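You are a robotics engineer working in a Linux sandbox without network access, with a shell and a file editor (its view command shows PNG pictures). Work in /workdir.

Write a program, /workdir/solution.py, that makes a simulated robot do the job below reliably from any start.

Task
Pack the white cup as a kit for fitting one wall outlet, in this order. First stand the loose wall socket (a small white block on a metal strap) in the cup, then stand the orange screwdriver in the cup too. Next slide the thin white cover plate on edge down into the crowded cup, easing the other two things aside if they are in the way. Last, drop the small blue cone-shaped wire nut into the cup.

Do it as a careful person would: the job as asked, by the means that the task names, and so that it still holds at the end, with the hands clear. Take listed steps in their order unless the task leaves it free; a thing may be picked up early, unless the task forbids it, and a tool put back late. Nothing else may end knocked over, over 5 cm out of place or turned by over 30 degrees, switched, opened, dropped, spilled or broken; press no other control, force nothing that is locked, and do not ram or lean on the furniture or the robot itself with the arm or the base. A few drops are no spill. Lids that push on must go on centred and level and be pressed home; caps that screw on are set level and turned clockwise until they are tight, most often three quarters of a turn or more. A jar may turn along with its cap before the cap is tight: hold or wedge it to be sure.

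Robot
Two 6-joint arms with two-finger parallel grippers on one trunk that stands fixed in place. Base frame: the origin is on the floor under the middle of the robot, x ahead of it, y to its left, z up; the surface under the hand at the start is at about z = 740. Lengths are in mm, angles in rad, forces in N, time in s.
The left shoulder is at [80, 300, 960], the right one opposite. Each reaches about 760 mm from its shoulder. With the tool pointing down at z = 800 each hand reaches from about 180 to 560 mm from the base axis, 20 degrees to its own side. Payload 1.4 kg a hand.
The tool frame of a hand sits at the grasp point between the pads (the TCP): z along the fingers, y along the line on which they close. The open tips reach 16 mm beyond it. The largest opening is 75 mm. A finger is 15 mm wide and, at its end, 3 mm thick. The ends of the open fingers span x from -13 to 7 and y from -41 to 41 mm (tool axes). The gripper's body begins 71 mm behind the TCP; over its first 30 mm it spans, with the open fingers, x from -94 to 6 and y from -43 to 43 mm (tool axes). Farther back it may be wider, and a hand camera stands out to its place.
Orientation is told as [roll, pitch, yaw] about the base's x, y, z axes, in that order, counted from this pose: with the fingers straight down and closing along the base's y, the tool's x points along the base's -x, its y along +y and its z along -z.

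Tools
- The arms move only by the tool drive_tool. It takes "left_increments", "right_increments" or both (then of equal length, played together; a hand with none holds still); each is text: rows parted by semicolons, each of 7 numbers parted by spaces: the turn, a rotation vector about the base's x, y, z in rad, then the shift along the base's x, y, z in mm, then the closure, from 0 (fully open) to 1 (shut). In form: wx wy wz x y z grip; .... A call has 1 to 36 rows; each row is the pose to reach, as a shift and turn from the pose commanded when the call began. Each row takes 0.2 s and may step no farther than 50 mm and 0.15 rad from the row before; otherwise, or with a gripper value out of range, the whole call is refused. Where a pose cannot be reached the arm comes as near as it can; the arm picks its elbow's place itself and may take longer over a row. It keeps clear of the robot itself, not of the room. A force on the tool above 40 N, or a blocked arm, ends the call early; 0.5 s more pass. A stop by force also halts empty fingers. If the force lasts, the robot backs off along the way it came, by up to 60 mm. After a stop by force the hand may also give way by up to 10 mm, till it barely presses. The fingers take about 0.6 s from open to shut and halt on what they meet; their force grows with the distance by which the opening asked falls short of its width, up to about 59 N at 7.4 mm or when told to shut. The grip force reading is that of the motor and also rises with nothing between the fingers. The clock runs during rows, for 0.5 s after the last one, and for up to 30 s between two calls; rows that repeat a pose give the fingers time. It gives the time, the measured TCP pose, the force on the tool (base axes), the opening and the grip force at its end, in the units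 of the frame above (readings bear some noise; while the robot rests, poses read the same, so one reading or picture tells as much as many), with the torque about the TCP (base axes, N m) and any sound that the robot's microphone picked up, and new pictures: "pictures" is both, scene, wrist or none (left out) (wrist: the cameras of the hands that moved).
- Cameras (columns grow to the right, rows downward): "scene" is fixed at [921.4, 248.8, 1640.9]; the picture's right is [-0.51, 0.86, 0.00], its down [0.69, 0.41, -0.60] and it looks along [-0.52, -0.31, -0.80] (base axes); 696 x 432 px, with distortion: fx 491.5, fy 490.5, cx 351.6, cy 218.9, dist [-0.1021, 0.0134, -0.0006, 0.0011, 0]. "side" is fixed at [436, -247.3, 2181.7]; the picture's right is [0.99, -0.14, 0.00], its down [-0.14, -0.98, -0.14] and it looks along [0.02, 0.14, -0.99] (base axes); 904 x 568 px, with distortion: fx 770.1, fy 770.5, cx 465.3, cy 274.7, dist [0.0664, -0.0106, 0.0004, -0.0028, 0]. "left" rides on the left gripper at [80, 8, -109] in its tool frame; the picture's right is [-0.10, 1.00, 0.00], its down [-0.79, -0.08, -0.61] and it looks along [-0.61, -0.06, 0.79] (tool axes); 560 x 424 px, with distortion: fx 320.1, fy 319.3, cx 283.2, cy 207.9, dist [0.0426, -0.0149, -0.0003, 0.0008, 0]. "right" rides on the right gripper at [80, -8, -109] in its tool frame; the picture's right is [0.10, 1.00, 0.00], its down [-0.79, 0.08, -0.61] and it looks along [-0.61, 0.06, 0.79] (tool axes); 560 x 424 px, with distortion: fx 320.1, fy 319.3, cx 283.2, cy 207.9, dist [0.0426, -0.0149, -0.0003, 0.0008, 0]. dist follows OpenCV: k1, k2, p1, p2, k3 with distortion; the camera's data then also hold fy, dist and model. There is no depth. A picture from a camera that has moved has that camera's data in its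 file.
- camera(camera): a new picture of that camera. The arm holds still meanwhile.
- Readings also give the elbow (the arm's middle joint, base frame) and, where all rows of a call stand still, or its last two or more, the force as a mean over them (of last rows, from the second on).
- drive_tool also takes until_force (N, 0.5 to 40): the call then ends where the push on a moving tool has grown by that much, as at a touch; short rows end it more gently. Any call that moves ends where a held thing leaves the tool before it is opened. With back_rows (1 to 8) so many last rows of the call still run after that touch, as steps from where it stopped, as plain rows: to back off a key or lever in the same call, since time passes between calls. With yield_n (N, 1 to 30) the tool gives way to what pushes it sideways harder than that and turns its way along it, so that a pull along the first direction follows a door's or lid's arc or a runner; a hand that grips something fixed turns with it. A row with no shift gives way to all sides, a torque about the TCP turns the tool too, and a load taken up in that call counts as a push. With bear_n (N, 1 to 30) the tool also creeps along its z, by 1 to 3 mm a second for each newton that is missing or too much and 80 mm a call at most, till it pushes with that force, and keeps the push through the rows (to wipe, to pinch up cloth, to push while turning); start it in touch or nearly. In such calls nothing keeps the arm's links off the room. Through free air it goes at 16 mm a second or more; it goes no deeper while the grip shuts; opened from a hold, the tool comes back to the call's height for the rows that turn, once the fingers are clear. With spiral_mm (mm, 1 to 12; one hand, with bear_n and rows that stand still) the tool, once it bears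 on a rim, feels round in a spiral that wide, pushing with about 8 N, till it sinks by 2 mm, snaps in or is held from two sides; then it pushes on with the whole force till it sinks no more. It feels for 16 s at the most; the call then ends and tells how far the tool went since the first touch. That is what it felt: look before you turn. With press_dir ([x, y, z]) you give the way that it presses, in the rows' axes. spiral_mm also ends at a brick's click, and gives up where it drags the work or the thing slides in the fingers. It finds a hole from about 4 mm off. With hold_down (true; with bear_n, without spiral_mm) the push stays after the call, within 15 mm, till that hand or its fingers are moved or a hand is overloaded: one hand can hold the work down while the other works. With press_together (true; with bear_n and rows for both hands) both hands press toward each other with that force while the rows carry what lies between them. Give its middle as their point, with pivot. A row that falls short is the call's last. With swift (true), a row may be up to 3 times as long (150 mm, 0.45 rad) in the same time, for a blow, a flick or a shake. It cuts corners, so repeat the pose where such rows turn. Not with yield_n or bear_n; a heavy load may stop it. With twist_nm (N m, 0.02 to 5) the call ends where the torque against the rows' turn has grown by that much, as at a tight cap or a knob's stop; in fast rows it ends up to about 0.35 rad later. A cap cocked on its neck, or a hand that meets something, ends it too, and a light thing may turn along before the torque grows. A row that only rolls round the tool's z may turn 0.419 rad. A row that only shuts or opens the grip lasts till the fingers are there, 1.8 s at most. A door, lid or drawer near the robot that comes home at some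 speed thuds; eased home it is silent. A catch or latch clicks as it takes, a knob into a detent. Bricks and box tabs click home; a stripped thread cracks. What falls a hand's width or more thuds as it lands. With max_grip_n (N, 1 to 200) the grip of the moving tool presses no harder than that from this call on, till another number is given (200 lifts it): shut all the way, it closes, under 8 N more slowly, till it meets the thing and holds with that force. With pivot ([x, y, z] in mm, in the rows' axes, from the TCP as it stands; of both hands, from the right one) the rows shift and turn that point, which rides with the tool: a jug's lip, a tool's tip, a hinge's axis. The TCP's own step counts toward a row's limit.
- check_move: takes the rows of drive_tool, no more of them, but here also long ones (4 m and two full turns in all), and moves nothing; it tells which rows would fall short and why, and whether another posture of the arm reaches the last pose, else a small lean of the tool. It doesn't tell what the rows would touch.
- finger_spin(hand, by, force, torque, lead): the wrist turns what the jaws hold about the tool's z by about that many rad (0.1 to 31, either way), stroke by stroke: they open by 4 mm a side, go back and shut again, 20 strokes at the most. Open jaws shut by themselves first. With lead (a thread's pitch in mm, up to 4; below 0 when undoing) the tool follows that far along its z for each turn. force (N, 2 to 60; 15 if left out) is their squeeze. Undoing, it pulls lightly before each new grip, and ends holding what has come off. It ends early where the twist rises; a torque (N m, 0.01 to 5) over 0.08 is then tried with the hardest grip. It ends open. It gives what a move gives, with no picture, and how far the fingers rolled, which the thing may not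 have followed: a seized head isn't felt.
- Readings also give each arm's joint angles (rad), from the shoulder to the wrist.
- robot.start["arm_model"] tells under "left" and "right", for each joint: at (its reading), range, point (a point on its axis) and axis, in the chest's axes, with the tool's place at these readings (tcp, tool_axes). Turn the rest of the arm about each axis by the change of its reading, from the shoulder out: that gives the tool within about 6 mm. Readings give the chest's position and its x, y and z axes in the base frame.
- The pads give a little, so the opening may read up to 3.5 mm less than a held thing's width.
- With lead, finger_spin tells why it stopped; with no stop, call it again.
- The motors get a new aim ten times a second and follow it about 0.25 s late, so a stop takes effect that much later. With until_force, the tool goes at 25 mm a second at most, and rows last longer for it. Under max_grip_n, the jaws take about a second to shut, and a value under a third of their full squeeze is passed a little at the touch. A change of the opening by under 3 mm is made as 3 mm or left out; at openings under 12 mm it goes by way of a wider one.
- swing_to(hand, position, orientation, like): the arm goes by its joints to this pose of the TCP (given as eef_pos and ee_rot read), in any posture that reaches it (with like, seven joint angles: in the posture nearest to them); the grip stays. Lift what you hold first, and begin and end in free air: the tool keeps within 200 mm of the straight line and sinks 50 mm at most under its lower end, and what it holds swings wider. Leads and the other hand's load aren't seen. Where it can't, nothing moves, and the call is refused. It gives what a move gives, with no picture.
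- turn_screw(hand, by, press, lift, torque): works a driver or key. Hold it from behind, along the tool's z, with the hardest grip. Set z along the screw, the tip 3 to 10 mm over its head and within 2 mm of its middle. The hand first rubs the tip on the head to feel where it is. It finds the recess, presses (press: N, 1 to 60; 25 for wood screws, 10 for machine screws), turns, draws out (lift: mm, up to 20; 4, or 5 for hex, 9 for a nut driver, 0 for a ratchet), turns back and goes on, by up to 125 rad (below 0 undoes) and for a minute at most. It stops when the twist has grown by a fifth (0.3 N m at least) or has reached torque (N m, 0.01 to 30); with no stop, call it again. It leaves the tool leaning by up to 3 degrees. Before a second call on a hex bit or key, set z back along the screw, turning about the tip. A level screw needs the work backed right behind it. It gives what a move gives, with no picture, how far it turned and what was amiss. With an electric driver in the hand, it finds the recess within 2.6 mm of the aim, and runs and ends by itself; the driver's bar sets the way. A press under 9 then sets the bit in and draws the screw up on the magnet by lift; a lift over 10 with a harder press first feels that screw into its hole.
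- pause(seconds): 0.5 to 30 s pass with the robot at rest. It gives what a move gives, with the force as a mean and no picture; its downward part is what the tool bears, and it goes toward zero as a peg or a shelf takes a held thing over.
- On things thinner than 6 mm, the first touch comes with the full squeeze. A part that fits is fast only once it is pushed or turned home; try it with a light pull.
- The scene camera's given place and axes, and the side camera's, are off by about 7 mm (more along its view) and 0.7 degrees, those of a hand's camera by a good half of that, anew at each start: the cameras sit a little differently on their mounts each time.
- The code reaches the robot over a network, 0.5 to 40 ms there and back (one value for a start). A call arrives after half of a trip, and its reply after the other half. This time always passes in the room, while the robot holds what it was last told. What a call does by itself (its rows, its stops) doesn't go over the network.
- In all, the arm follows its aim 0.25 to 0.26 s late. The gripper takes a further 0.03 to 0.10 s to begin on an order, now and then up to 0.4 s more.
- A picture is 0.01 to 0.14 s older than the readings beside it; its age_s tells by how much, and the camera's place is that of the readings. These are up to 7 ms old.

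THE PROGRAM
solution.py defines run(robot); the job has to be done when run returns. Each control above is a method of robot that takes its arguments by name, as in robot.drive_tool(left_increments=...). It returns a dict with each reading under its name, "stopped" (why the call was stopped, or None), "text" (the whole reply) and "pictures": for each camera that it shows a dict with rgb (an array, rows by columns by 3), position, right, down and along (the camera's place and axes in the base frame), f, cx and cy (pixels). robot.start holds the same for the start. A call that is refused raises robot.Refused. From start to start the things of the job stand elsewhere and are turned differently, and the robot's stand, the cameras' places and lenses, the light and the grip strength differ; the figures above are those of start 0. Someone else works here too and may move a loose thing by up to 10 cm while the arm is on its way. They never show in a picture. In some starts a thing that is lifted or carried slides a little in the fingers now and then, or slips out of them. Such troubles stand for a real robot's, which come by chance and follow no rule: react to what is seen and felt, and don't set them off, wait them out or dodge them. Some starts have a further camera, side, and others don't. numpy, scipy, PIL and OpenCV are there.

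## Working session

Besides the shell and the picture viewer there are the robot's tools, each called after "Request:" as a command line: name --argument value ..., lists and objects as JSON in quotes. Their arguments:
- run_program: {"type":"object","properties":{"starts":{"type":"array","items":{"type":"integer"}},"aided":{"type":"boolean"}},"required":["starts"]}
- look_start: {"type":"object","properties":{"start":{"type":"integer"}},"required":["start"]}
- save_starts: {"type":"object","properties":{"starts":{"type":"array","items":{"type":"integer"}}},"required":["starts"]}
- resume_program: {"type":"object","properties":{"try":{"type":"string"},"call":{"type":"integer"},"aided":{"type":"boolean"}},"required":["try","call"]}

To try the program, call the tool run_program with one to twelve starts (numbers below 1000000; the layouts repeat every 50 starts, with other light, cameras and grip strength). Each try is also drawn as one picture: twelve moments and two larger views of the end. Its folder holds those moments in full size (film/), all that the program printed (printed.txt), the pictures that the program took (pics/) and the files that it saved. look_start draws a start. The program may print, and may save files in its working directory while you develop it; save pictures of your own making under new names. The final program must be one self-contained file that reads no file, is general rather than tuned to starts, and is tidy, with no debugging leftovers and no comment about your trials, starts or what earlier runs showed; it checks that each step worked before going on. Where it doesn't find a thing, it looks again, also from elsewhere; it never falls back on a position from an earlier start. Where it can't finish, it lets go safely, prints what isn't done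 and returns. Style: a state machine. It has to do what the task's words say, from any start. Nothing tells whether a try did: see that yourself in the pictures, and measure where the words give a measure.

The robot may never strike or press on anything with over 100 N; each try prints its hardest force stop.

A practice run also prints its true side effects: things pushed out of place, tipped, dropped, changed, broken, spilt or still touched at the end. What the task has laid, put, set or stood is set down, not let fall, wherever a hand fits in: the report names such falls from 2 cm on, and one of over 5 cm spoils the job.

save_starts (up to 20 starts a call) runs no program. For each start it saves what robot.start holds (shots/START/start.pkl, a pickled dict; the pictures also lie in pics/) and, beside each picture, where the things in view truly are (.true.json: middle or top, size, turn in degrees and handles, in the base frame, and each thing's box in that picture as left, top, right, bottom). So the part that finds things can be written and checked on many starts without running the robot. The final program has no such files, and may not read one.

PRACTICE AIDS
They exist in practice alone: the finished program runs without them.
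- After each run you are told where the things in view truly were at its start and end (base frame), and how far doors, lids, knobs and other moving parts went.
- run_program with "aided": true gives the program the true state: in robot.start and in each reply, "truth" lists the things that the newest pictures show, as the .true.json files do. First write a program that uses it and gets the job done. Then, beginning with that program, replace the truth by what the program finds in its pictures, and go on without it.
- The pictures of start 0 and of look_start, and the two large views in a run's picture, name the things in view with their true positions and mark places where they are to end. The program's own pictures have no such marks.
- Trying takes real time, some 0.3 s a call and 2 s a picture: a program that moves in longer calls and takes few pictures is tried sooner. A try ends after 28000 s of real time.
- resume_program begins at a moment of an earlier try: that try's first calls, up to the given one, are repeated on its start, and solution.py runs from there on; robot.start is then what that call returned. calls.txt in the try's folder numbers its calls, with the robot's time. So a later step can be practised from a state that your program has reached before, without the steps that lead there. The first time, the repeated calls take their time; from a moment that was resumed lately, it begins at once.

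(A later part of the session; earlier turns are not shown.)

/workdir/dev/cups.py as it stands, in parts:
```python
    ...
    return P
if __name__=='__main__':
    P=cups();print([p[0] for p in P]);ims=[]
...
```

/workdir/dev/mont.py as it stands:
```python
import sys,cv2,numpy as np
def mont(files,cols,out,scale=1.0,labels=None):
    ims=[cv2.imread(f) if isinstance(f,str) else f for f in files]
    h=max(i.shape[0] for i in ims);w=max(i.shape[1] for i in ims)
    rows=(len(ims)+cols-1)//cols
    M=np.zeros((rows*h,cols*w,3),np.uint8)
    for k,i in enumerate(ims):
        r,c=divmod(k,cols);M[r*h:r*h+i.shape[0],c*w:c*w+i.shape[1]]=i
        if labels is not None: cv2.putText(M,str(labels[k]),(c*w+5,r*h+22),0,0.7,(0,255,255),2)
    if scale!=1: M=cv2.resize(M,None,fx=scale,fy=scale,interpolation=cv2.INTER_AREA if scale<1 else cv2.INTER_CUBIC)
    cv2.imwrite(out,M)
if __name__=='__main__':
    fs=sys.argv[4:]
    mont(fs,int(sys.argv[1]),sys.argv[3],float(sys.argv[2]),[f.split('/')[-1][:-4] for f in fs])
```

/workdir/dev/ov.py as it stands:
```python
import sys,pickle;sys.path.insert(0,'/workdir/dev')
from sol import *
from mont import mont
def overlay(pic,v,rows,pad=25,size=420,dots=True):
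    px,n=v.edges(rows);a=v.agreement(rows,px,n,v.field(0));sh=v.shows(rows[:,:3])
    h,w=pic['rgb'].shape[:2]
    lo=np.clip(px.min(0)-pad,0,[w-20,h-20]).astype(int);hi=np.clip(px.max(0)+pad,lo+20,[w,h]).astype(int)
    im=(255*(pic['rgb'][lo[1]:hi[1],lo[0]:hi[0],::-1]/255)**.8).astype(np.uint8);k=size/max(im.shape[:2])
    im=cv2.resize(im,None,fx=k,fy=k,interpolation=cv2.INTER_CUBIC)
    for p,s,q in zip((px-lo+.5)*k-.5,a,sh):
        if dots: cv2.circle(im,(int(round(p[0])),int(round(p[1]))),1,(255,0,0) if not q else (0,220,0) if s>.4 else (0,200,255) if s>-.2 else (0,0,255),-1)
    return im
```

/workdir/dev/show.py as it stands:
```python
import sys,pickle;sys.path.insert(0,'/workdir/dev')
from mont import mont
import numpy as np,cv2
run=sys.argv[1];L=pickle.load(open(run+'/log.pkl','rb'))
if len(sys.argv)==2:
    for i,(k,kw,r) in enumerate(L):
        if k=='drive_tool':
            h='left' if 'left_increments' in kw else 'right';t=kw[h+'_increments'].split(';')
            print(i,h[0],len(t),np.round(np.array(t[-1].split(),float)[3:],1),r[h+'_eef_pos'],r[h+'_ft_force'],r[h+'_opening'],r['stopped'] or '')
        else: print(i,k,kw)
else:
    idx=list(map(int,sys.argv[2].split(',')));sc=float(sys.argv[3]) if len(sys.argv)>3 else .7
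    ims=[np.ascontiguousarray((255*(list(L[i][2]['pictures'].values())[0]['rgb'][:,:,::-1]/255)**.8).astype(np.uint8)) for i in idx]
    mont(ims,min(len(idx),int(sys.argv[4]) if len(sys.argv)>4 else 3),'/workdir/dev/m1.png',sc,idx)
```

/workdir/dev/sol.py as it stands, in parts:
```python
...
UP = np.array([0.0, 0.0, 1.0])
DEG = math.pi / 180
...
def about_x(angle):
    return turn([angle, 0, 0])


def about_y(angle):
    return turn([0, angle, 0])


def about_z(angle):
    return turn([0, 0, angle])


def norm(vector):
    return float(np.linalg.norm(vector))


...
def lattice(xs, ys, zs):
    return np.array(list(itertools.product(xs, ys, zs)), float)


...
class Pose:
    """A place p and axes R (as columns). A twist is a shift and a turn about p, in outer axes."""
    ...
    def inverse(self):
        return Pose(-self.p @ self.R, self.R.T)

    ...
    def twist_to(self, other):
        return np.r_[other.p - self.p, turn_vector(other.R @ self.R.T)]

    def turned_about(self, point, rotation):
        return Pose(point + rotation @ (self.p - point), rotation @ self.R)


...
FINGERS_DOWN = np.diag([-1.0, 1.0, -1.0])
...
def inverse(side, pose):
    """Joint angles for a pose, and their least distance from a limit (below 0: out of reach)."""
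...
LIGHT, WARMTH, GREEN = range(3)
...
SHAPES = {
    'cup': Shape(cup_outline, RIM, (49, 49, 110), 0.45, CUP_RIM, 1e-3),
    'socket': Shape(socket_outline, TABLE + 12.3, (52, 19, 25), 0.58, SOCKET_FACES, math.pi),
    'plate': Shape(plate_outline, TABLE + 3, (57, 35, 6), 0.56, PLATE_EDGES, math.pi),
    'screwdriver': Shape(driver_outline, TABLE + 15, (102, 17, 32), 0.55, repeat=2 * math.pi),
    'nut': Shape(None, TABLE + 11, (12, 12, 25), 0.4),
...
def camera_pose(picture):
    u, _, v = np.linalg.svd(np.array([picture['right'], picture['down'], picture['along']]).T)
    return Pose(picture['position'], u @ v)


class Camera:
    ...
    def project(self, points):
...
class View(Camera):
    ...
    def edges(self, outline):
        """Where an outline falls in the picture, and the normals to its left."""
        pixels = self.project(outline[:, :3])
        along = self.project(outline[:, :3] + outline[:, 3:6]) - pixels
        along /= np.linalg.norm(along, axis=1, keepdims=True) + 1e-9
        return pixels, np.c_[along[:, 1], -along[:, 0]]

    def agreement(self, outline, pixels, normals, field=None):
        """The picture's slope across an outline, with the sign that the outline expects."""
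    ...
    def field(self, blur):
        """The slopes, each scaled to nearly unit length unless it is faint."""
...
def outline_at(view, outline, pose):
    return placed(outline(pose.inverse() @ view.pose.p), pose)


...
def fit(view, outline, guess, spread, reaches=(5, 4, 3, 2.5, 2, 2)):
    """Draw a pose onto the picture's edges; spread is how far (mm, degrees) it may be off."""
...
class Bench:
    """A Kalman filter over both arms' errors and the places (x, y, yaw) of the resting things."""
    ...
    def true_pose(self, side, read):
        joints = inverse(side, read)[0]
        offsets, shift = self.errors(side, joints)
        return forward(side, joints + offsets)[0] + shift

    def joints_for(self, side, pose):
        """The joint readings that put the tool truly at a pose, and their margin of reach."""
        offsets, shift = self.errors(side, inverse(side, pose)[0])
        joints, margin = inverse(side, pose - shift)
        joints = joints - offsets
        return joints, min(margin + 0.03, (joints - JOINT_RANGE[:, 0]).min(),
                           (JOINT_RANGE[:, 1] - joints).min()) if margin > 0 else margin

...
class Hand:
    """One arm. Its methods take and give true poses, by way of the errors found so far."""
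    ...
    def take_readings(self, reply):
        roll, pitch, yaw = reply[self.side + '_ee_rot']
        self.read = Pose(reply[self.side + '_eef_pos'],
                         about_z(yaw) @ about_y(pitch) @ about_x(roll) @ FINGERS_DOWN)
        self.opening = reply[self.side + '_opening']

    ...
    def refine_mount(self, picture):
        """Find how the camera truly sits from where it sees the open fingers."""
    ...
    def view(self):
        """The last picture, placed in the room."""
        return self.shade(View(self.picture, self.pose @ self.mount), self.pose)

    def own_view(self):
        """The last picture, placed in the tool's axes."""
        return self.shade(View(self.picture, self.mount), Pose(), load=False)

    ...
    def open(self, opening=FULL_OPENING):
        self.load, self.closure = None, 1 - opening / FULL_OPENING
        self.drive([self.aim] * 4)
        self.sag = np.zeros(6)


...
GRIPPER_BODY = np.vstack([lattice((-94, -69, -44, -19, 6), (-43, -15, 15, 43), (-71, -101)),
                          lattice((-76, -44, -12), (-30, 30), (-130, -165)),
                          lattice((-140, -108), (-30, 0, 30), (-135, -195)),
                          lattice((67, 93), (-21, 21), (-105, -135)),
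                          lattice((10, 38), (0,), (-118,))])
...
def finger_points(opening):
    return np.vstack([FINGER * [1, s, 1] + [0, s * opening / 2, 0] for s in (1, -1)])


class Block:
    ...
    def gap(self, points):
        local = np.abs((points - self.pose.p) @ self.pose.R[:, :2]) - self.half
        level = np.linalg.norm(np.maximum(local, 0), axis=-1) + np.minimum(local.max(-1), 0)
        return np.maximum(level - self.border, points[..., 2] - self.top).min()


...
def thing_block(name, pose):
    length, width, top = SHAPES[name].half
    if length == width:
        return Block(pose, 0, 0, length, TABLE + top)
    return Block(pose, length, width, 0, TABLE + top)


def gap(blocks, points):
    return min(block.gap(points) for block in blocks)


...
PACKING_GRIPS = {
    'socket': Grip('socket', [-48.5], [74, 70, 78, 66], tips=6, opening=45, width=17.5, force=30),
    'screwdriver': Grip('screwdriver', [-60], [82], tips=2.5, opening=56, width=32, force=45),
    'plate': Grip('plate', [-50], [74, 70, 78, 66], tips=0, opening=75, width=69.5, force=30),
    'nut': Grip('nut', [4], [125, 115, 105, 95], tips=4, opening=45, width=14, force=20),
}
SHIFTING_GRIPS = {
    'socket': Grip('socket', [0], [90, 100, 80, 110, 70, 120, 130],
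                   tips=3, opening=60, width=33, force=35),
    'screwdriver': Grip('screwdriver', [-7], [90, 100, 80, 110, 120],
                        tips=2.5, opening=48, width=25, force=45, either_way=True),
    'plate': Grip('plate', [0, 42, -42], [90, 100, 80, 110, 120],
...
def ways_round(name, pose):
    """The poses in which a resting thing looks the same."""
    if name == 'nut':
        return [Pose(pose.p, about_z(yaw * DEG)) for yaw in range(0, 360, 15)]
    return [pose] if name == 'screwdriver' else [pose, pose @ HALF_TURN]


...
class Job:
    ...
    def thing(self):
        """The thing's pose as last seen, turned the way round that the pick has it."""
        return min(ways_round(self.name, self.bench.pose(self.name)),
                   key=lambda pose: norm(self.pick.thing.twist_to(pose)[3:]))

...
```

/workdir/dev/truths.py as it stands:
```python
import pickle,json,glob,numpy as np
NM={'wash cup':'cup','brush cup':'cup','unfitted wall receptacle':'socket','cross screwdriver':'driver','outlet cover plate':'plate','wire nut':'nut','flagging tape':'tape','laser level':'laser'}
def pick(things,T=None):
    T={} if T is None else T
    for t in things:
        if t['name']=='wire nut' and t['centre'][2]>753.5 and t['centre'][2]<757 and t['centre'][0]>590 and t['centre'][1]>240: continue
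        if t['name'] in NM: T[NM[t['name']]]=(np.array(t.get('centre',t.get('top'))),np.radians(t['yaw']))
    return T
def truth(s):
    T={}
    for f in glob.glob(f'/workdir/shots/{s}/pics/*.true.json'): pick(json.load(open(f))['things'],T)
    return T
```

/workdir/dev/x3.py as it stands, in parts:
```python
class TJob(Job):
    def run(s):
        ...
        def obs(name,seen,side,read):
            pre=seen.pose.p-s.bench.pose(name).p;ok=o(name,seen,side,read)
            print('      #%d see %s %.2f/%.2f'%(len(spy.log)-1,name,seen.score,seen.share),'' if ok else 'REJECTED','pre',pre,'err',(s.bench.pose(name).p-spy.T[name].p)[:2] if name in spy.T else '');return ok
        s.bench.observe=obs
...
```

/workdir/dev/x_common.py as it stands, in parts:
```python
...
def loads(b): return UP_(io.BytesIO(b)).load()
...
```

View /workdir/dev/m1.png

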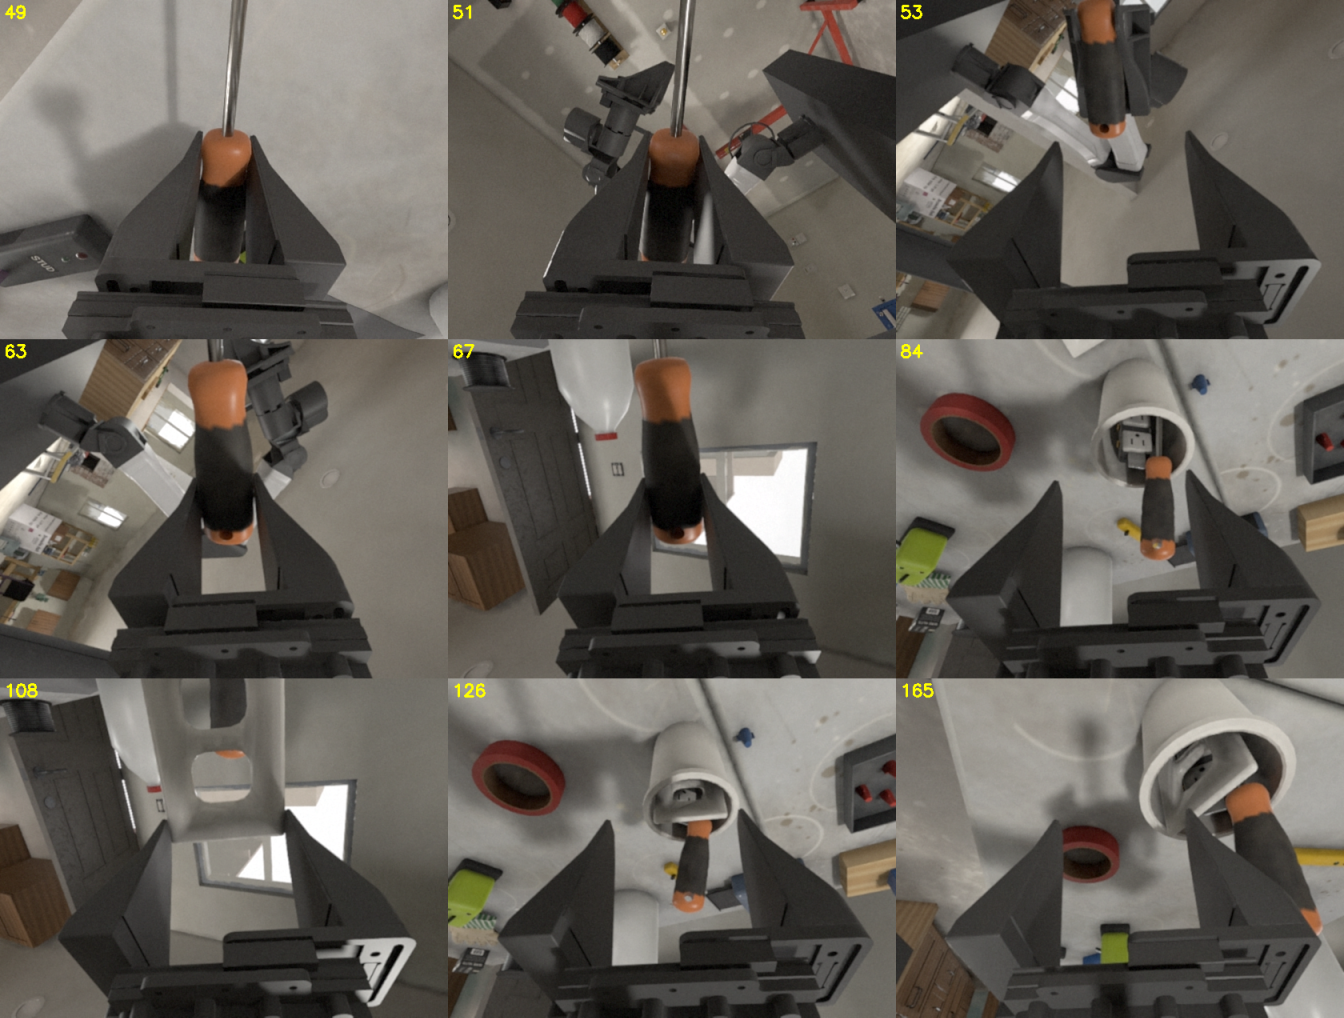

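```bash
cd /workdir; for r in 007 008 009 010 011 012 013; do echo $r; grep -n "load\|hover" runs/${r}_start22/printed.txt | cut -c1-200 | head -20; ls runs/${r}_start22 | tr '\n' ' '; done; head -5 runs/013_start22/calls.txt; stat -c '%y %n' runs/013_start22/*
```

```text
007
13:   T hover socket [  9.   0. 916.] yaw -113.0 tilt 90 [864.0, 969.0]
14:   T hover cup [530. 104. 795.] yaw -5.0 tilt 0 [740.0, 850.0]
calls.txt film film.png log.pkl pics printed.txt solution.py 008
calls.txt film film.png moves.pkl pics printed.txt solution.py 009
17:      #18 load 0.76/0.61 [-0.6  0.1  0.1] [-0.3 -0.9  0.6]
21:      #22 load 0.64/0.62 [-1.3  0.3  1.9] [-0.8 -1.2 -0.3]
22:      #24 hover foot [  1.3  -0.4 123.2] mid [  8.7  -0.4 175.2] cup err [ 1.  -2.2] | soc [  4.7  -3.4 175. ] tilt 89 z [867.0, 971.0]
40:      #58 load 0.62/0.22 [-2.6 -0.4  3.8] [-0.  -5.8  0.1]
42:      #60 load 0.32/0.30 [-0.9  4.7  0.1] [-0.1  6.5  0.6]
45:      #73 load 0.69/0.48 [-0.8  2.3 12.6] [-0.7 -7.7  2.6]
48:      #77 load 0.80/0.49 [ 0.1 -1.7  5.7] [ 0.4 -3.2 -1.2]
49:      #81 hover foot [ -7.5   9.6 125. ] mid [ -7.7   9.6 227. ] cup err [ 1.8 -1.3] | scr [-10.2   8.7 224. ] tilt 88 z [865.0, 1070.0]
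calls.txt film film.png log.pkl pics printed.txt solution.py 010
film film.png log.pkl pics printed.txt snaps.pkl solution.py 011
calls.txt film film.png log.pkl pics printed.txt snaps.pkl solution.py 012
calls.txt film film.png log.pkl pics printed.txt snaps.pkl solution.py 013
15:      #17 load 0.72/0.61 [-1.  -0.1 -0.6] [ 0.6 -2.8  0.7]
19:      #21 load 0.66/0.60 [-0.4  0.2  0.5] [-0.8  1.8  0.4]
20:      #23 hover foot [  2.1  -0.  123.7] mid [  9.1  -0.2 175.8] cup err [ 1.2 -1.6] | soc [  5.2  -2.1 176. ] tilt 89 z [867.0, 972.0]
39:      #49 load 0.67/0.21 [-3.4 -0.2  4.7] [ 0.  -7.4 -0. ]
41:      #51 load 0.63/0.34 [-3.4 -0.4  4. ] [0.2 8.8 0.2]
44:      #63 load 0.62/0.45 [-1.1  1.7  8.1] [-0.3 -8.9  1.2]
47:      #67 load 0.56/0.48 [-1.3 -1.6  7.6] [ 0.4 -4.2 -1.1]
48:      #72 hover foot [ -6.2  10.3 126.4] mid [ -6.8  10.2 228.4] cup err [ 0.3 -1.9] | scr [-11.5   9.3 222. ] tilt 102 z [862.0, 1069.0]
72:      #104 load 0.81/0.65 [-1.   0.1 -0.8] [ 1.3 -1.   0.5]
75:      #108 load 0.40/0.66 [-0.6 -0.1  0.2] [-2.   5.1 -0.7]
76:      #109 hover foot [ -6.9   0.3 122.9] mid [ -6.7   0.3 179.9] cup err [ 2.7 -1.8] | pla [ -6.8  -1.8 180. ] tilt 89 z [867.0, 981.0]
99:      #153 hover foot [-33.5   1.8 140.4] mid [-33.5   1.8 140.4] cup err [5.5 1.1] | nut [-28.7   6.4 142. ] tilt 27 z [870.0, 902.0]
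calls.txt film film.png log.pkl pics printed.txt snaps.pkl solution.py 1 3.7 s drive_tool
2 7.3 s drive_tool
3 7.3 s camera
4 9.0 s camera
5 14.7 s drive_tool
1970-01-01 00:00:00.000000000 +0000 runs/013_start22/calls.txt
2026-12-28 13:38:46.967051791 +0000 runs/013_start22/film
1970-01-01 00:00:00.000000000 +0000 runs/013_start22/film.png
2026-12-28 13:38:33.171051209 +0000 runs/013_start22/log.pkl
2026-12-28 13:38:27.336592789 +0000 runs/013_start22/pics
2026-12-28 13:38:27.347050963 +0000 runs/013_start22/printed.txt
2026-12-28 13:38:33.176772436 +0000 runs/013_start22/snaps.pkl
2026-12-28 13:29:18.237540563 +0000 runs/013_start22/solution.py
```

```bash
cd /workdir; cat > dev/t_ih.py <<'E'
import sys,pickle,time;sys.path.insert(0,'/workdir/dev')
from ov import *
np.set_printoptions(precision=1,suppress=True,linewidth=200)
class R: pass
def hand_at(L,side,i):
    r=R();r.start=L[0][2];h=Hand(r,side,Bench())
    for k,kw,rep in L[1:i+1]:
        if k=='drive_tool': h.take_readings(rep)
        if k=='camera' and kw['camera']==side:
            h.picture=rep['pictures'][side];h.read=camera_pose(h.picture)@h.given_mount.inverse()
            if h.opening>50 and len(h.mount_errors)<7 and not (60<h.opening<72): h.refine_mount(h.picture)
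    return h
def wide(view,outline,poses,shifts):
    scores=[]
    for pose in poses:
        rows=outline_at(view,outline,pose)
        pixels=view.project(rows[:,:3]+shifts[:,None])
        scores.append(view.agreement(rows,pixels,view.edges(rows)[1],view.field(2.0))@(0.7+0.3*np.abs(rows[:,6])))
    a,b=np.unravel_index(np.argmax(scores),np.shape(scores));return poses[a]+shifts[b]
def soft(name):
    def outline(eye):
        rows=SHAPES[name].outline(eye).copy();rows[rows[:,7]==LIGHT,6]*=0.3;return rows
    return outline
if __name__=='__main__':
    ims=[]
    for run,side,i in (('009','right',58),('009','right',60),('009','left',73),('009','left',77),('013','right',49),('013','right',51),('013','left',63),('013','left',67)):
        L=pickle.load(open('runs/%s_start22/log.pkl'%run,'rb'));h=hand_at(L,side,i);v=h.own_view()
        g=(PACKING_GRIPS if side=='left' else SHIFTING_GRIPS)['screwdriver'].grasps
        g=g[0] if side=='left' else g[0]
        nom=Pose(g.p*[1,0,0],g.R).inverse()
        t=time.time();o=soft('screwdriver')
        gs=wide(v,o,[nom.turned_about(np.zeros(3),about_y(a*DEG)) for a in range(-32,33,4)],lattice(np.arange(-20,21,2),(-2,0,2),np.arange(-14,21,2)))
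        s=fit(v,o,gs,(4,2,4,2,6,2));G=s.pose.inverse()
        print(run,side,i,'%.2f/%.2f'%(s.score,s.share),'tcp in thing',G.p,'slant %.1f'%math.degrees(math.acos(G.R[0,2])),'%.1fs'%(time.time()-t),np.sqrt(np.diag(s.covariance))*[1,1,1,57,57,57])
        ims.append(overlay(h.picture,v,outline_at(v,o,s.pose),40,480))
    mont(ims,4,'dev/m1.png')
E
python3 dev/t_ih.py
```

```text
009 right 58 0.41/0.45 tcp in thing [ 7.   0.7 20.8] slant 92.2 0.1s [2.5 0.3 2.9 2.  1.2 0.3]
009 right 60 0.47/0.44 tcp in thing [11.8 -2.  12.8] slant 88.6 0.1s [2.6 0.3 2.6 2.  2.7 0.4]
009 left 73 0.62/0.51 tcp in thing [-62.7  -1.6   9.9] slant 64.6 0.1s [0.9 0.3 1.8 1.8 1.2 0.9]
009 left 77 0.78/0.53 tcp in thing [-64.7   0.2  11.6] slant 61.4 0.1s [0.7 0.2 1.4 1.8 1.  1. ]
013 right 49 0.65/0.29 tcp in thing [ 5.4  1.5 20.4] slant 88.6 0.1s [2.7 0.4 3.  2.  4.1 0.5]
013 right 51 0.54/0.47 tcp in thing [12.9 -1.4 10.5] slant 91.5 0.1s [2.7 0.4 2.6 2.  2.7 0.4]
013 left 63 0.68/0.52 tcp in thing [-61.3  -0.1  12.3] slant 87.7 0.1s [0.5 0.2 1.4 2.  0.6 0.3]
013 left 67 0.72/0.51 tcp in thing [-62.3  -0.5  16.4] slant 83.0 0.1s [0.5 0.3 1.5 2.  0.8 0.5]
```

View /workdir/dev/m1.png

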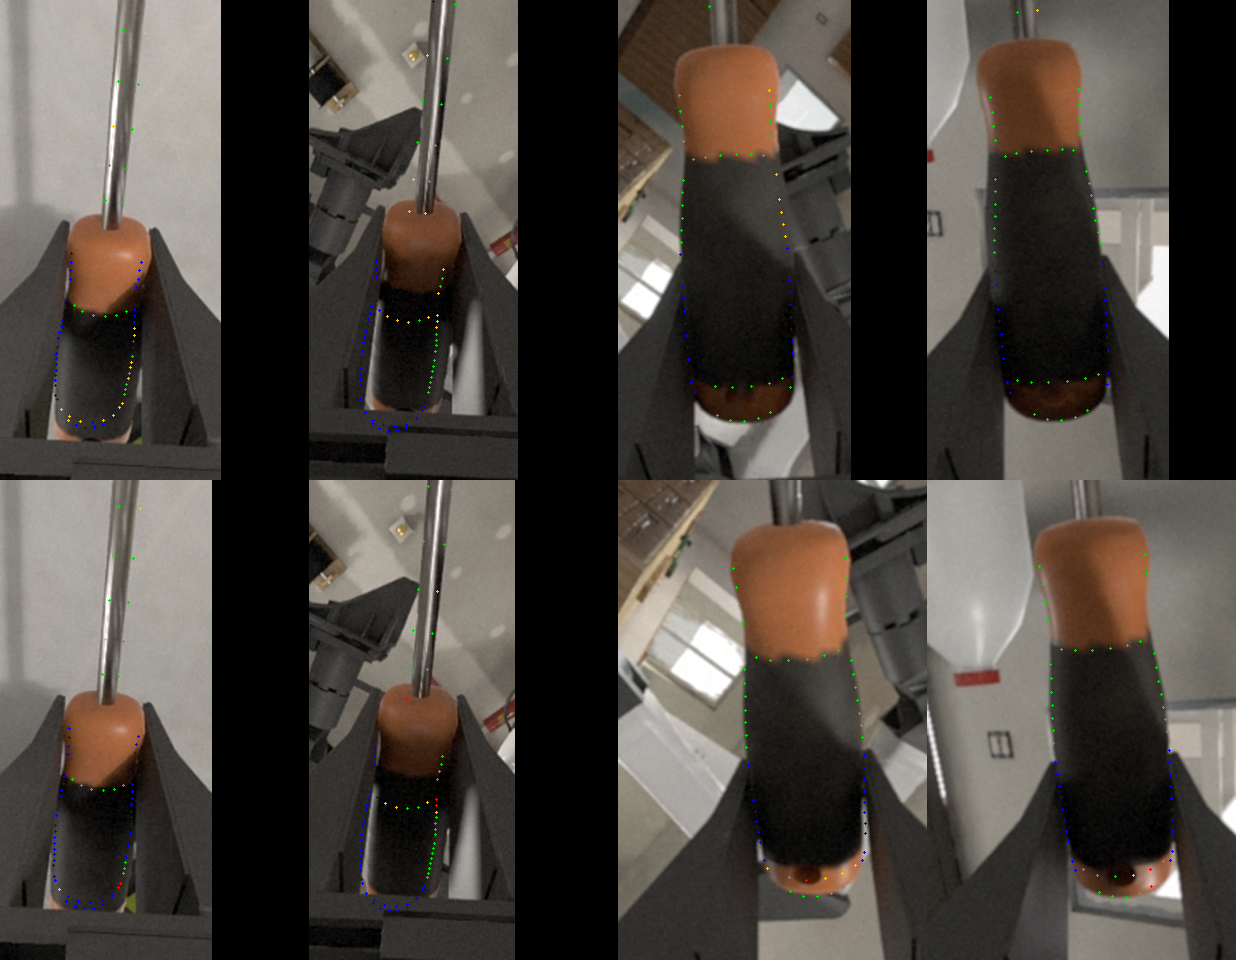

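```bash
cd /workdir; cat > dev/t_ho.py <<'E'
import sys,pickle;sys.path.insert(0,'/workdir/dev')
exec(open('dev/sol.py').read());exec(open('dev/x_common.py').read())
run=sys.argv[1];L=pickle.load(open(run+'/log.pkl','rb'));S=pickle.load(open(run+'/snaps.pkl','rb'))
k=[k for k in S if k[1]=='hand_over'][0];_,J,H,*_=loads(S[k]);b=J['bench']
def rd(r,s):
    a,p,y=r[s+'_ee_rot'];return b.true_pose(s,Pose(r[s+'_eef_pos'],about_z(y)@about_y(p)@about_x(a)@FINGERS_DOWN))
print(b.state[:20]*np.r_[[57]*6,[1]*4,[57]*6,[1]*4])
for i in range(k[0]-3,k[0]+20):
    kk,kw,r=L[i];T=[t for t in r.get('truth') or [] if 'screwdriver' in t['name']]
    if 'left_eef_pos' in r: last=r
    s=''
    if T: c=np.array(T[0]['centre']);s='%s yaw %s tilt %s inL %s inR %s'%(c,T[0]['yaw'],T[0].get('tilt'),rd(last,'left').inverse()@c,rd(last,'right').inverse()@c)
    print(i,kk[:5],[k[0] for k in kw if 'incr' in k],rd(last,'left').p,rd(last,'right').p,last['left_opening'],last['right_opening'],s)
print([t for t in L[49][2]['truth'] if 'screwdriver' in t['name']])
E
python3 dev/t_ho.py runs/013_start22
```

```text
[-0.6 -1.   0.2 -3.4  0.9  1.6  1.1 -1.5  2.3  0.  -1.  -0.2  0.4  3.   0.7  5.8  2.9  1.5  6.   0. ]
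46 drive ['r'] [ 299.   363.  1005.5] [ 413.2 -303.3  759.9] 74.6 47.9 [ 399. -299.  755.] yaw 137.0 tilt 0 inL [ 188.4 -663.2  188.6] inR [13.  -7.1  4.9]
47 drive ['r'] [ 298.9  363.1 1005.5] [ 414.  -303.3  759.7] 74.6 26.2 [ 401. -297.  756.] yaw 138.0 tilt 7 inL [ 185.7 -662.   188.7] inR [13.6 -4.9  3.7]
48 drive ['r'] [ 298.9  363.1 1005.4] [ 410.  -305.2  825.5] 74.6 26.2 [ 397. -297.  820.] yaw 138.0 tilt 7 inL [ 161.5 -661.   129.3] inR [14.9 -3.7  5.6]
49 camer [] [ 298.9  363.1 1005.4] [ 410.  -305.2  825.5] 74.6 26.2 [ 397. -297.  820.] yaw 138.0 tilt 7 inL [ 161.5 -661.   129.3] inR [14.9 -3.7  5.6]
50 drive ['r'] [ 298.9  363.2 1005.6] [ 334.8  -10.  1006.7] 74.6 26.2 [336. -13. 990.] yaw -10.0 tilt 88 inL [  70.3 -371.4  -15.6] inR [13.2 10.7 -1.1]
51 camer [] [ 298.9  363.2 1005.6] [ 334.8  -10.  1006.7] 74.6 26.2 [336. -13. 990.] yaw -10.0 tilt 88 inL [  70.3 -371.4  -15.6] inR [13.2 10.7 -1.1]
52 drive ['l'] [ 299.7   81.7 1044. ] [ 334.4   -9.9 1006.2] 74.6 26.2 [336. -13. 989.] yaw -10.0 tilt 88 inL [ 67.4 -11.7  92.9] inR [13.8 10.8 -1. ]
53 camer [] [ 299.7   81.7 1044. ] [ 334.4   -9.9 1006.2] 74.6 26.2 [336. -13. 989.] yaw -10.0 tilt 88 inL [ 67.4 -11.7  92.9] inR [13.8 10.8 -1. ]
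54 drive ['l'] [ 291.4   30.5 1029.5] [ 334.   -10.  1006.1] 74.6 26.2 [336. -13. 989.] yaw -10.0 tilt 88 inL [62.2  5.3 40.3] inR [14.1 10.4 -0.9]
55 drive ['l'] [ 294.9   29.4 1032.3] [ 334.  -10. 1006.] 74.6 26.2 [336. -13. 989.] yaw -10.0 tilt 88 inL [62.2 -0.4 38.6] inR [14.  10.3 -0.9]
56 drive ['l'] [ 294.4    4.3 1033.6] [ 334.   -10.  1005.9] 74.6 26.1 [336. -13. 989.] yaw -10.0 tilt 88 inL [61.9 -0.7 13.3] inR [13.9 10.3 -0.9]
57 drive ['l'] [ 294.     4.1 1037.2] [ 333.9  -10.  1005.9] 74.6 26.1 [336. -13. 989.] yaw -10.0 tilt 88 inL [64.8 -3.7 13. ] inR [14.  10.2 -0.9]
58 drive ['l'] [ 292.3    4.5 1034. ] [ 334.   -10.  1005.8] 74.6 26.1 [336. -13. 989.] yaw -10.0 tilt 88 inL [63.6  0.4 13.8] inR [13.8 10.2 -1. ]
59 drive ['l'] [ 291.5    4.1 1034.2] [ 334.2  -10.  1006.6] 32.6 26.1 [336. -13. 990.] yaw -10.0 tilt 88 inL [63.6  1.5 13.6] inR [13.5 10.3 -1.1]
60 drive ['r'] [ 291.1    4.2 1033.7] [ 334.    -9.9 1006.6] 32.6 60.1 [336. -13. 989.] yaw -10.0 tilt 88 inL [64.2  1.5 13.7] inR [14.3 10.8 -1. ]
61 drive ['r'] [ 291.     4.1 1033.5] [ 328.   -79.8 1015.5] 32.6 60.1 [336. -13. 988.] yaw -10.0 tilt 88 inL [64.8  1.1 13.7] inR [16.  13.  69.7]
62 drive ['r'] [ 291.     4.2 1033.2] [ 300.5 -364.4 1005.3] 32.6 60.1 [335. -13. 988.] yaw -10.0 tilt 88 inL [63.9  0.6 13.8] inR [ 58.9 348.5  -8.6]
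63 camer [] [ 291.     4.2 1033.2] [ 300.5 -364.4 1005.3] 32.6 60.1 [335. -13. 988.] yaw -10.0 tilt 88 inL [63.9  0.6 13.8] inR [ 58.9 348.5  -8.6]
64 drive ['l'] [457.6  69.1 912.9] [ 300.6 -364.5 1005.6] 31.3 60.1 [421. 115. 877.] yaw 127.0 tilt 157 inL [65.7 -0.  20.4] inR [ 61.3 494.3 113.5]
65 camer [] [457.6  69.1 912.9] [ 300.6 -364.5 1005.6] 31.3 60.1 [421. 115. 877.] yaw 127.0 tilt 157 inL [65.7 -0.  20.4] inR [ 61.3 494.3 113.5]
66 drive ['l'] [ 523.5  113.6 1017.2] [ 300.6 -364.6 1005.7] 31.3 60.1 [522. 115. 949.] yaw 156.0 tilt 100 inL [64.9  1.8 20.9] inR [-57.9 520.2  90.8]
67 camer [] [ 523.5  113.6 1017.2] [ 300.6 -364.6 1005.7] 31.3 60.1 [522. 115. 949.] yaw 156.0 tilt 100 inL [64.9  1.8 20.9] inR [-57.9 520.2  90.8]
68 drive ['l'] [ 521.9  118.  1021. ] [ 300.6 -364.6 1005.7] 31.3 60.1 [516. 122. 953.] yaw 151.0 tilt 104 inL [65.2  1.  20.4] inR [-52.8 525.5  83.9]
[{'name': 'cross screwdriver', 'centre': [397.0, -297.0, 820.0], 'size': [204.0, 34.0, 31.0], 'yaw': 138.0, 'tilt': 7, 'foot_top_z': [802.0, 838.0], 'handles': [[439.0, -336.0, 819.0]]}]
```

```bash
cd /workdir; cat dev/t_plan.py; cat > dev/t_nut.py <<'E'
import sys,pickle;sys.path.insert(0,'/workdir/dev')
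exec(open('dev/sol.py').read());exec(open('dev/x_common.py').read())
run=sys.argv[1];L=pickle.load(open(run+'/log.pkl','rb'));S=pickle.load(open(run+'/snaps.pkl','rb'))
_,J,H,T,*_=loads(S[131,'grasp']);b=J['bench']
def rd(r,s):
    a,p,y=r[s+'_ee_rot'];return b.true_pose(s,Pose(r[s+'_eef_pos'],about_z(y)@about_y(p)@about_x(a)@FINGERS_DOWN))
print(T['cup'].p,T['nut'].p,b.pose('cup').p,b.pose('nut').p)
for i in range(129,147):
    kk,kw,r=L[i]
    if kk!='drive_tool': continue
    P=rd(r,'left');pts=np.vstack([GRIPPER_BODY,finger_points(r['left_opening'])]);B=thing_block('cup',T['cup']);g=[B.gap(q[None]) for q in P@pts]
    print(i,P.p,np.degrees(inverse('left',P)[0]),r['left_ft_force'],'gap %.1f'%min(g),pts[np.argmin(g)],[ (t['centre'],t['yaw']) for t in r.get('truth') or [] if 'cup' in t['name']])
print(P.R)
E
python3 dev/t_nut.py runs/013_start22; python3 dev/show.py runs/013_start22 129,131,137,147 0.8 2; ls runs/013_start22/film
```

```text
from ov import *
from truths import truth
import time
N={'cup':'cup','socket':'socket','plate':'plate','screwdriver':'driver','nut':'nut'}
print(inverse('left',resting_pose('left')),hand_gap([CHEST],resting_pose('left'),75))
for s in map(int,sys.argv[1:]) if len(sys.argv)>1 else range(40):
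    T=truth(s);P={n:Pose([*T[k][0][:2],SHAPES[n].height],about_z(T[k][1]+(math.pi/2 if n in('plate','socket') else 0))) for n,k in N.items()}
    clutter=[CHEST,Block(Pose(T['tape'][0]),0,0,52,772)]+([Block(Pose(T['laser'][0]),0,0,70,850)] if 'laser' in T else [])
    edge=min(footprint(n,p)[:,0].min() for n,p in P.items());out='%2d'%s
    for n in('socket','screwdriver','plate','nut'):
        pose=P.pop(n);bl=clutter+[thing_block(m,p) for m,p in P.items()]
        k=picks(['right' if n=='screwdriver' else 'left'],PACKING_GRIPS[n],pose,bl);w=k[0].worth if k else 0
        out+=' | %s %.2f'%(n[:3],w)
        if w<.5 and n in SHIFTING_GRIPS:
            t=time.time();b,h,e=plan_shift(n,pose,bl,edge);out+=' shift %.2f'%b+(' %s %d,%d %.0fs'%(h.side[0],*e.p[:2],time.time()-t) if h else '')
    print(out)
[532. 112. 850.] [545. 185. 752.] [534.4 109.8 850. ] [546.7 183.7 751. ]
00_0s.png
01_15s.png
02_36s.png
03_49s.png
04_69s.png
05_91s.png
06_115s.png
07_137s.png
08_168s.png
09_188s.png
10_223s.png
11_254s.pngTraceback (most recent call last):
  File "/workdir/dev/t_nut.py", line 12, in <module>
    print(i,P.p,np.degrees(inverse('left',P)[0]),r['left_ft_force'],'gap %.1f'%min(g),pts[np.argmin(g)],[ (t['centre'],t['yaw']) for t in r.get('truth') or [] if 'cup' in t['name']])
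                                                                                                           ~^^^^^^^^^^
KeyError: 'centre'
```

View /workdir/dev/m1.png

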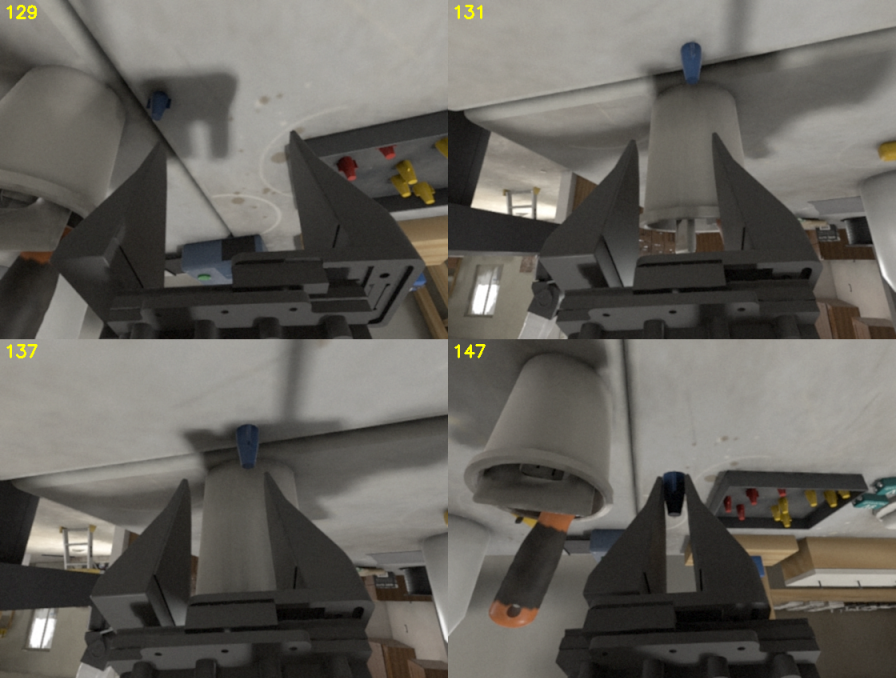

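```bash
cd /workdir; sed -i "s/(t\['centre'\],t\['yaw'\])/(t.get('centre',t.get('top')),t['yaw'])/" dev/t_nut.py; python3 dev/t_nut.py runs/013_start22; python3 - <<'E'
import sys;sys.path.insert(0,'/workdir/dev')
from truths import truth
import numpy as np,pickle
np.set_printoptions(precision=0,suppress=True)
print([int(np.linalg.norm(np.array(truth(s)['nut'][0][:2])-truth(s)['cup'][0][:2])) for s in range(40)])
P=np.array([pickle.load(open('/workdir/shots/%d/start.pkl'%s,'rb'))['pictures']['scene']['position'] for s in range(40)]);print(P.min(0),P.max(0),P[:12].tolist())
E
cat dev/truths.py
```

```text
[532. 112. 850.] [545. 185. 752.] [534.4 109.8 850. ] [546.7 183.7 751. ]
130 [542.  195.4 824.8] [  6.3  63.3  44.2  77.3 122.1 -93.8] [4.4, -0.7, 0.7] gap 23.6 [-28.   27.5 -15. ] [([532.0, 112.0, 744.0], -26.0), ([532.0, 112.0, 795.0], -26.0)]
132 [542.9 195.5 790.4] [  6.3  64.9  49.   70.7 122.1 -93.7] [-12.3, -0.9, 0.7] gap 21.6 [-46.   30.5 -35. ] [([532.0, 112.0, 744.0], -26.0), ([532.0, 112.0, 795.0], -26.0)]
133 [538.1 193.9 789.1] [  6.3  65.5  48.2  72.4 122.7 -94.7] [4.5, -0.1, 0.7] gap 18.2 [-46.   30.5 -35. ] [([532.0, 112.0, 744.0], -26.0), ([532.0, 112.0, 795.0], -26.0)]
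134 [538.  194.2 788.9] [  6.3  65.4  48.5  72.1 122.6 -94.5] [-1.2, -0.5, 0.5] gap 18.3 [-46.   30.5 -35. ] [([532.0, 112.0, 744.0], -26.0), ([532.0, 112.0, 795.0], -26.0)]
135 [537.9 194.2 788.8] [  6.3  65.3  48.6  72.1 122.6 -94.5] [-1.1, -0.6, 0.6] gap 18.3 [-46.   30.5 -35. ] [([532.0, 112.0, 744.0], -26.0), ([532.0, 112.0, 795.0], -26.0)]
136 [538.1 194.8 788.8] [  6.2  65.5  48.3  72.4 122.7 -94.8] [-0.3, 0.2, 0.6] gap 18.9 [-46.   30.5 -35. ] [([532.0, 112.0, 744.0], -26.0), ([532.0, 112.0, 795.0], -26.0)]
138 [537.5 195.6 764.8] [  6.1  67.4  50.2  68.8 122.8 -94.6] [3.9, -0.5, 0.0] gap 11.3 [-85.   45.5 -56. ] [([532.0, 112.0, 744.0], -26.0), ([532.0, 112.0, 795.0], -26.0)]
139 [536.  193.8 765.2] [  6.3  67.6  49.6  69.5 122.8 -94.7] [-3.3, 0.0, -0.4] gap 9.2 [-85.   45.5 -56. ] [([532.0, 112.0, 744.0], -26.0), ([532.0, 112.0, 795.0], -26.0)]
140 [536.6 194.9 763.2] [  6.1  67.4  50.6  68.6 123.1 -95. ] [2.2, -0.5, -0.2] gap 10.2 [-85.   45.5 -56. ] [([532.0, 111.0, 744.0], -25.0), ([532.0, 111.0, 795.0], -25.0)]
141 [536.5 192.7 764.5] [  6.3  67.7  49.7  69.3 123.1 -94.8] [-9.2, 1.4, 0.8] gap 9.1 [-85.   45.5 -56. ] [([532.0, 111.0, 744.0], -25.0), ([532.0, 111.0, 795.0], -25.0)]
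142 [537.8 194.5 764.1] [  6.1  67.6  49.9  68.9 123.1 -95. ] [3.1, -0.4, -0.3] gap 10.9 [-85.   45.5 -56. ] [([532.0, 111.0, 744.0], -25.0), ([532.0, 111.0, 795.0], -25.0)]
143 [538.7 194.4 759.4] [  6.2  68.2  49.8  68.1 122.8 -94.3] [-6.3, 0.2, 1.5] gap 11.8 [-85.   45.5 -56. ] [([532.0, 110.0, 744.0], -26.0), ([532.0, 110.0, 795.0], -26.0)]
144 [539.1 192.8 758.2] [  6.2  68.   50.5  67.3 123.3 -94.5] [-1.6, 1.2, 1.4] gap 0.6 [-85.   29.6 -56. ] [([527.0, 107.0, 795.0], -20.0)]
145 [533.2 193.  815.8] [  6.3  63.5  46.3  77.2 123.2 -94.7] [10.7, 0.7, -2.2] gap 15.8 [-28.   11.6 -15. ] [([527.0, 107.0, 795.0], -19.0)]
146 [474.  195.8 879.5] [15.8 24.6 98.5 33.5 79.5 24.8] [4.8, -0.2, -0.3] gap 39.5 [-13.   -9.6   2. ] [([527.0, 107.0, 795.0], -19.0)]
[[-0.9 -0.2  0.4]
 [-0.2  1.   0.1]
 [-0.4 -0.  -0.9]]
[170, 267, 156, 221, 139, 133, 220, 334, 138, 118, 122, 380, 196, 99, 272, 242, 111, 115, 231, 137, 283, 349, 82, 310, 350, 108, 290, 374, 264, 114, 178, 146, 139, 235, 143, 154, 129, 159, 128, 142]
[-172. -790. 1378.] [1437.  837. 1947.] [[921.4, 248.8, 1640.9], [800.2, 657.8, 1643.9], [873.8, 233.1, 1600.8], [1126.5, 260.2, 1478.6], [1160.1, 485.3, 1655.9], [-172.4, -612.5, 1947.1], [1008.8, 347.8, 1566.4], [1048.1, 342.0, 1491.7], [1174.1, 248.3, 1411.9], [1174.8, 328.5, 1871.1], [1395.1, 204.2, 1686.6], [644.1, 512.1, 1711.2]]
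import pickle,json,glob,numpy as np
NM={'wash cup':'cup','brush cup':'cup','unfitted wall receptacle':'socket','cross screwdriver':'driver','outlet cover plate':'plate','wire nut':'nut','flagging tape':'tape','laser level':'laser'}
def pick(things,T=None):
    T={} if T is None else T
    for t in things:
        if t['name']=='wire nut' and t['centre'][2]>753.5 and t['centre'][2]<757 and t['centre'][0]>590 and t['centre'][1]>240: continue
        if t['name'] in NM: T[NM[t['name']]]=(np.array(t.get('centre',t.get('top'))),np.radians(t['yaw']))
    return T
def truth(s):
    T={}
    for f in glob.glob(f'/workdir/shots/{s}/pics/*.true.json'): pick(json.load(open(f))['things'],T)
    return T
```

View /workdir/runs/013_start22/film/10_223s.png

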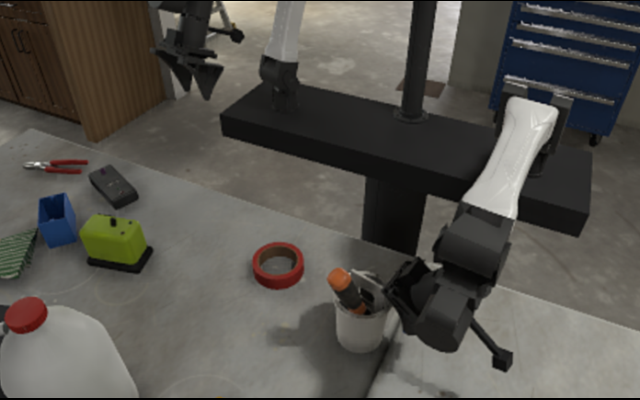

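```bash
cd /workdir; cat >> dev/t_nut.py <<'E'
print(L[135][2]['text'][:700])
print(H['left']['sag']*57.3)
tool=min(ways_round('nut',b.pose('nut')),key=lambda p:norm(J['pick'].thing.twist_to(p)[3:]))@J['pick'].grasp
print(tool.p,tool.R,np.degrees(b.joints_for('left',tool+UP*32)[0]),b.joints_for('left',tool+UP*32)[1])
for i in (130,132,133,134,135,136): print(np.degrees(L[i][2]['left_joint angles']),L[i][1]['left_increments'][-70:])
E
python3 dev/t_nut.py runs/013_start22 | tail -n +18
```

```text
 [-0.2  1.   0.1]
 [-0.4 -0.  -0.9]]
clock: 210.5
left_eef_pos: [536.4, 194.0, 788.2]
left_ee_rot: [-0.138, -0.563, -1.705]
left_ft_force: [-1.1, -0.6, 0.6]
left_moment: [0.05, 0.02, -0.01]
left_opening: 45.0
left_finger_force: 0.1
left_joint angles: [0.115, 1.255, 0.0, 0.627, 1.435, 1.016, -1.681]
left_elbow: [328.9, 269.0, 1042.2]
right_eef_pos: [296.8, -372.1, 1009.1]
right_ee_rot: [-0.07, -0.501, -0.131]
right_ft_force: [0.9, 0.0, -0.2]
right_moment: [-0.01, -0.03, 0.03]
right_opening: 60.1
right_finger_force: 0.0
right_joint angles: [-0.272, -0.391, 0.0, 2.058, 0.969, 1.573, -0.124]
right_elbow: [-18.0, -278.0, 1204.0]
left joints allow a turn about the tool's z of: [0.349, -0.175]
chest position: [0.1, 0.1, 959.9]
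chest a
[0. 0. 0. 0. 0. 0.]
[547.7 187.5 761.1] [[ 0.2  1.  -0.1]
 [ 0.8 -0.3 -0.6]
 [-0.6  0.  -0.8]] [   6.6   75.4   28.3   86.2  123.7 -102.4] 0.03078004275206725
[  6.6  70.8   0.   29.8  88.1  58.7 -95.6] -1.2839 0.4000; -0.4506 -0.1757 -1.6095 8.3950 -55.3496 -1.2839 0.4000
[  6.6  71.2   0.   36.9  80.4  58.7 -95.5] 30.2213 0.4000; -0.0004 -0.0002 -0.0002 2.0543 -0.0633 -37.9229 0.4000
[  6.6  71.9   0.   35.9  82.2  58.2 -96.3] -0.0092 0.0317 -0.0090 -7.4806 -0.8964 -1.5604 0.4000
[  6.6  71.9   0.   35.9  82.2  58.2 -96.3] -0.0000 0.0000 0.0006 0.0712 0.3028 0.0000 0.4000
[  6.6  71.9   0.   35.9  82.2  58.2 -96.3] -0.0000 -0.0000 0.0009 0.1014 0.4326 -0.0000 0.4000
[  6.5  71.8   0.   36.1  82.1  58.2 -96.4] 0.0000 0.0000 0.0009 0.1032 0.4424 0.0000 0.4000
```

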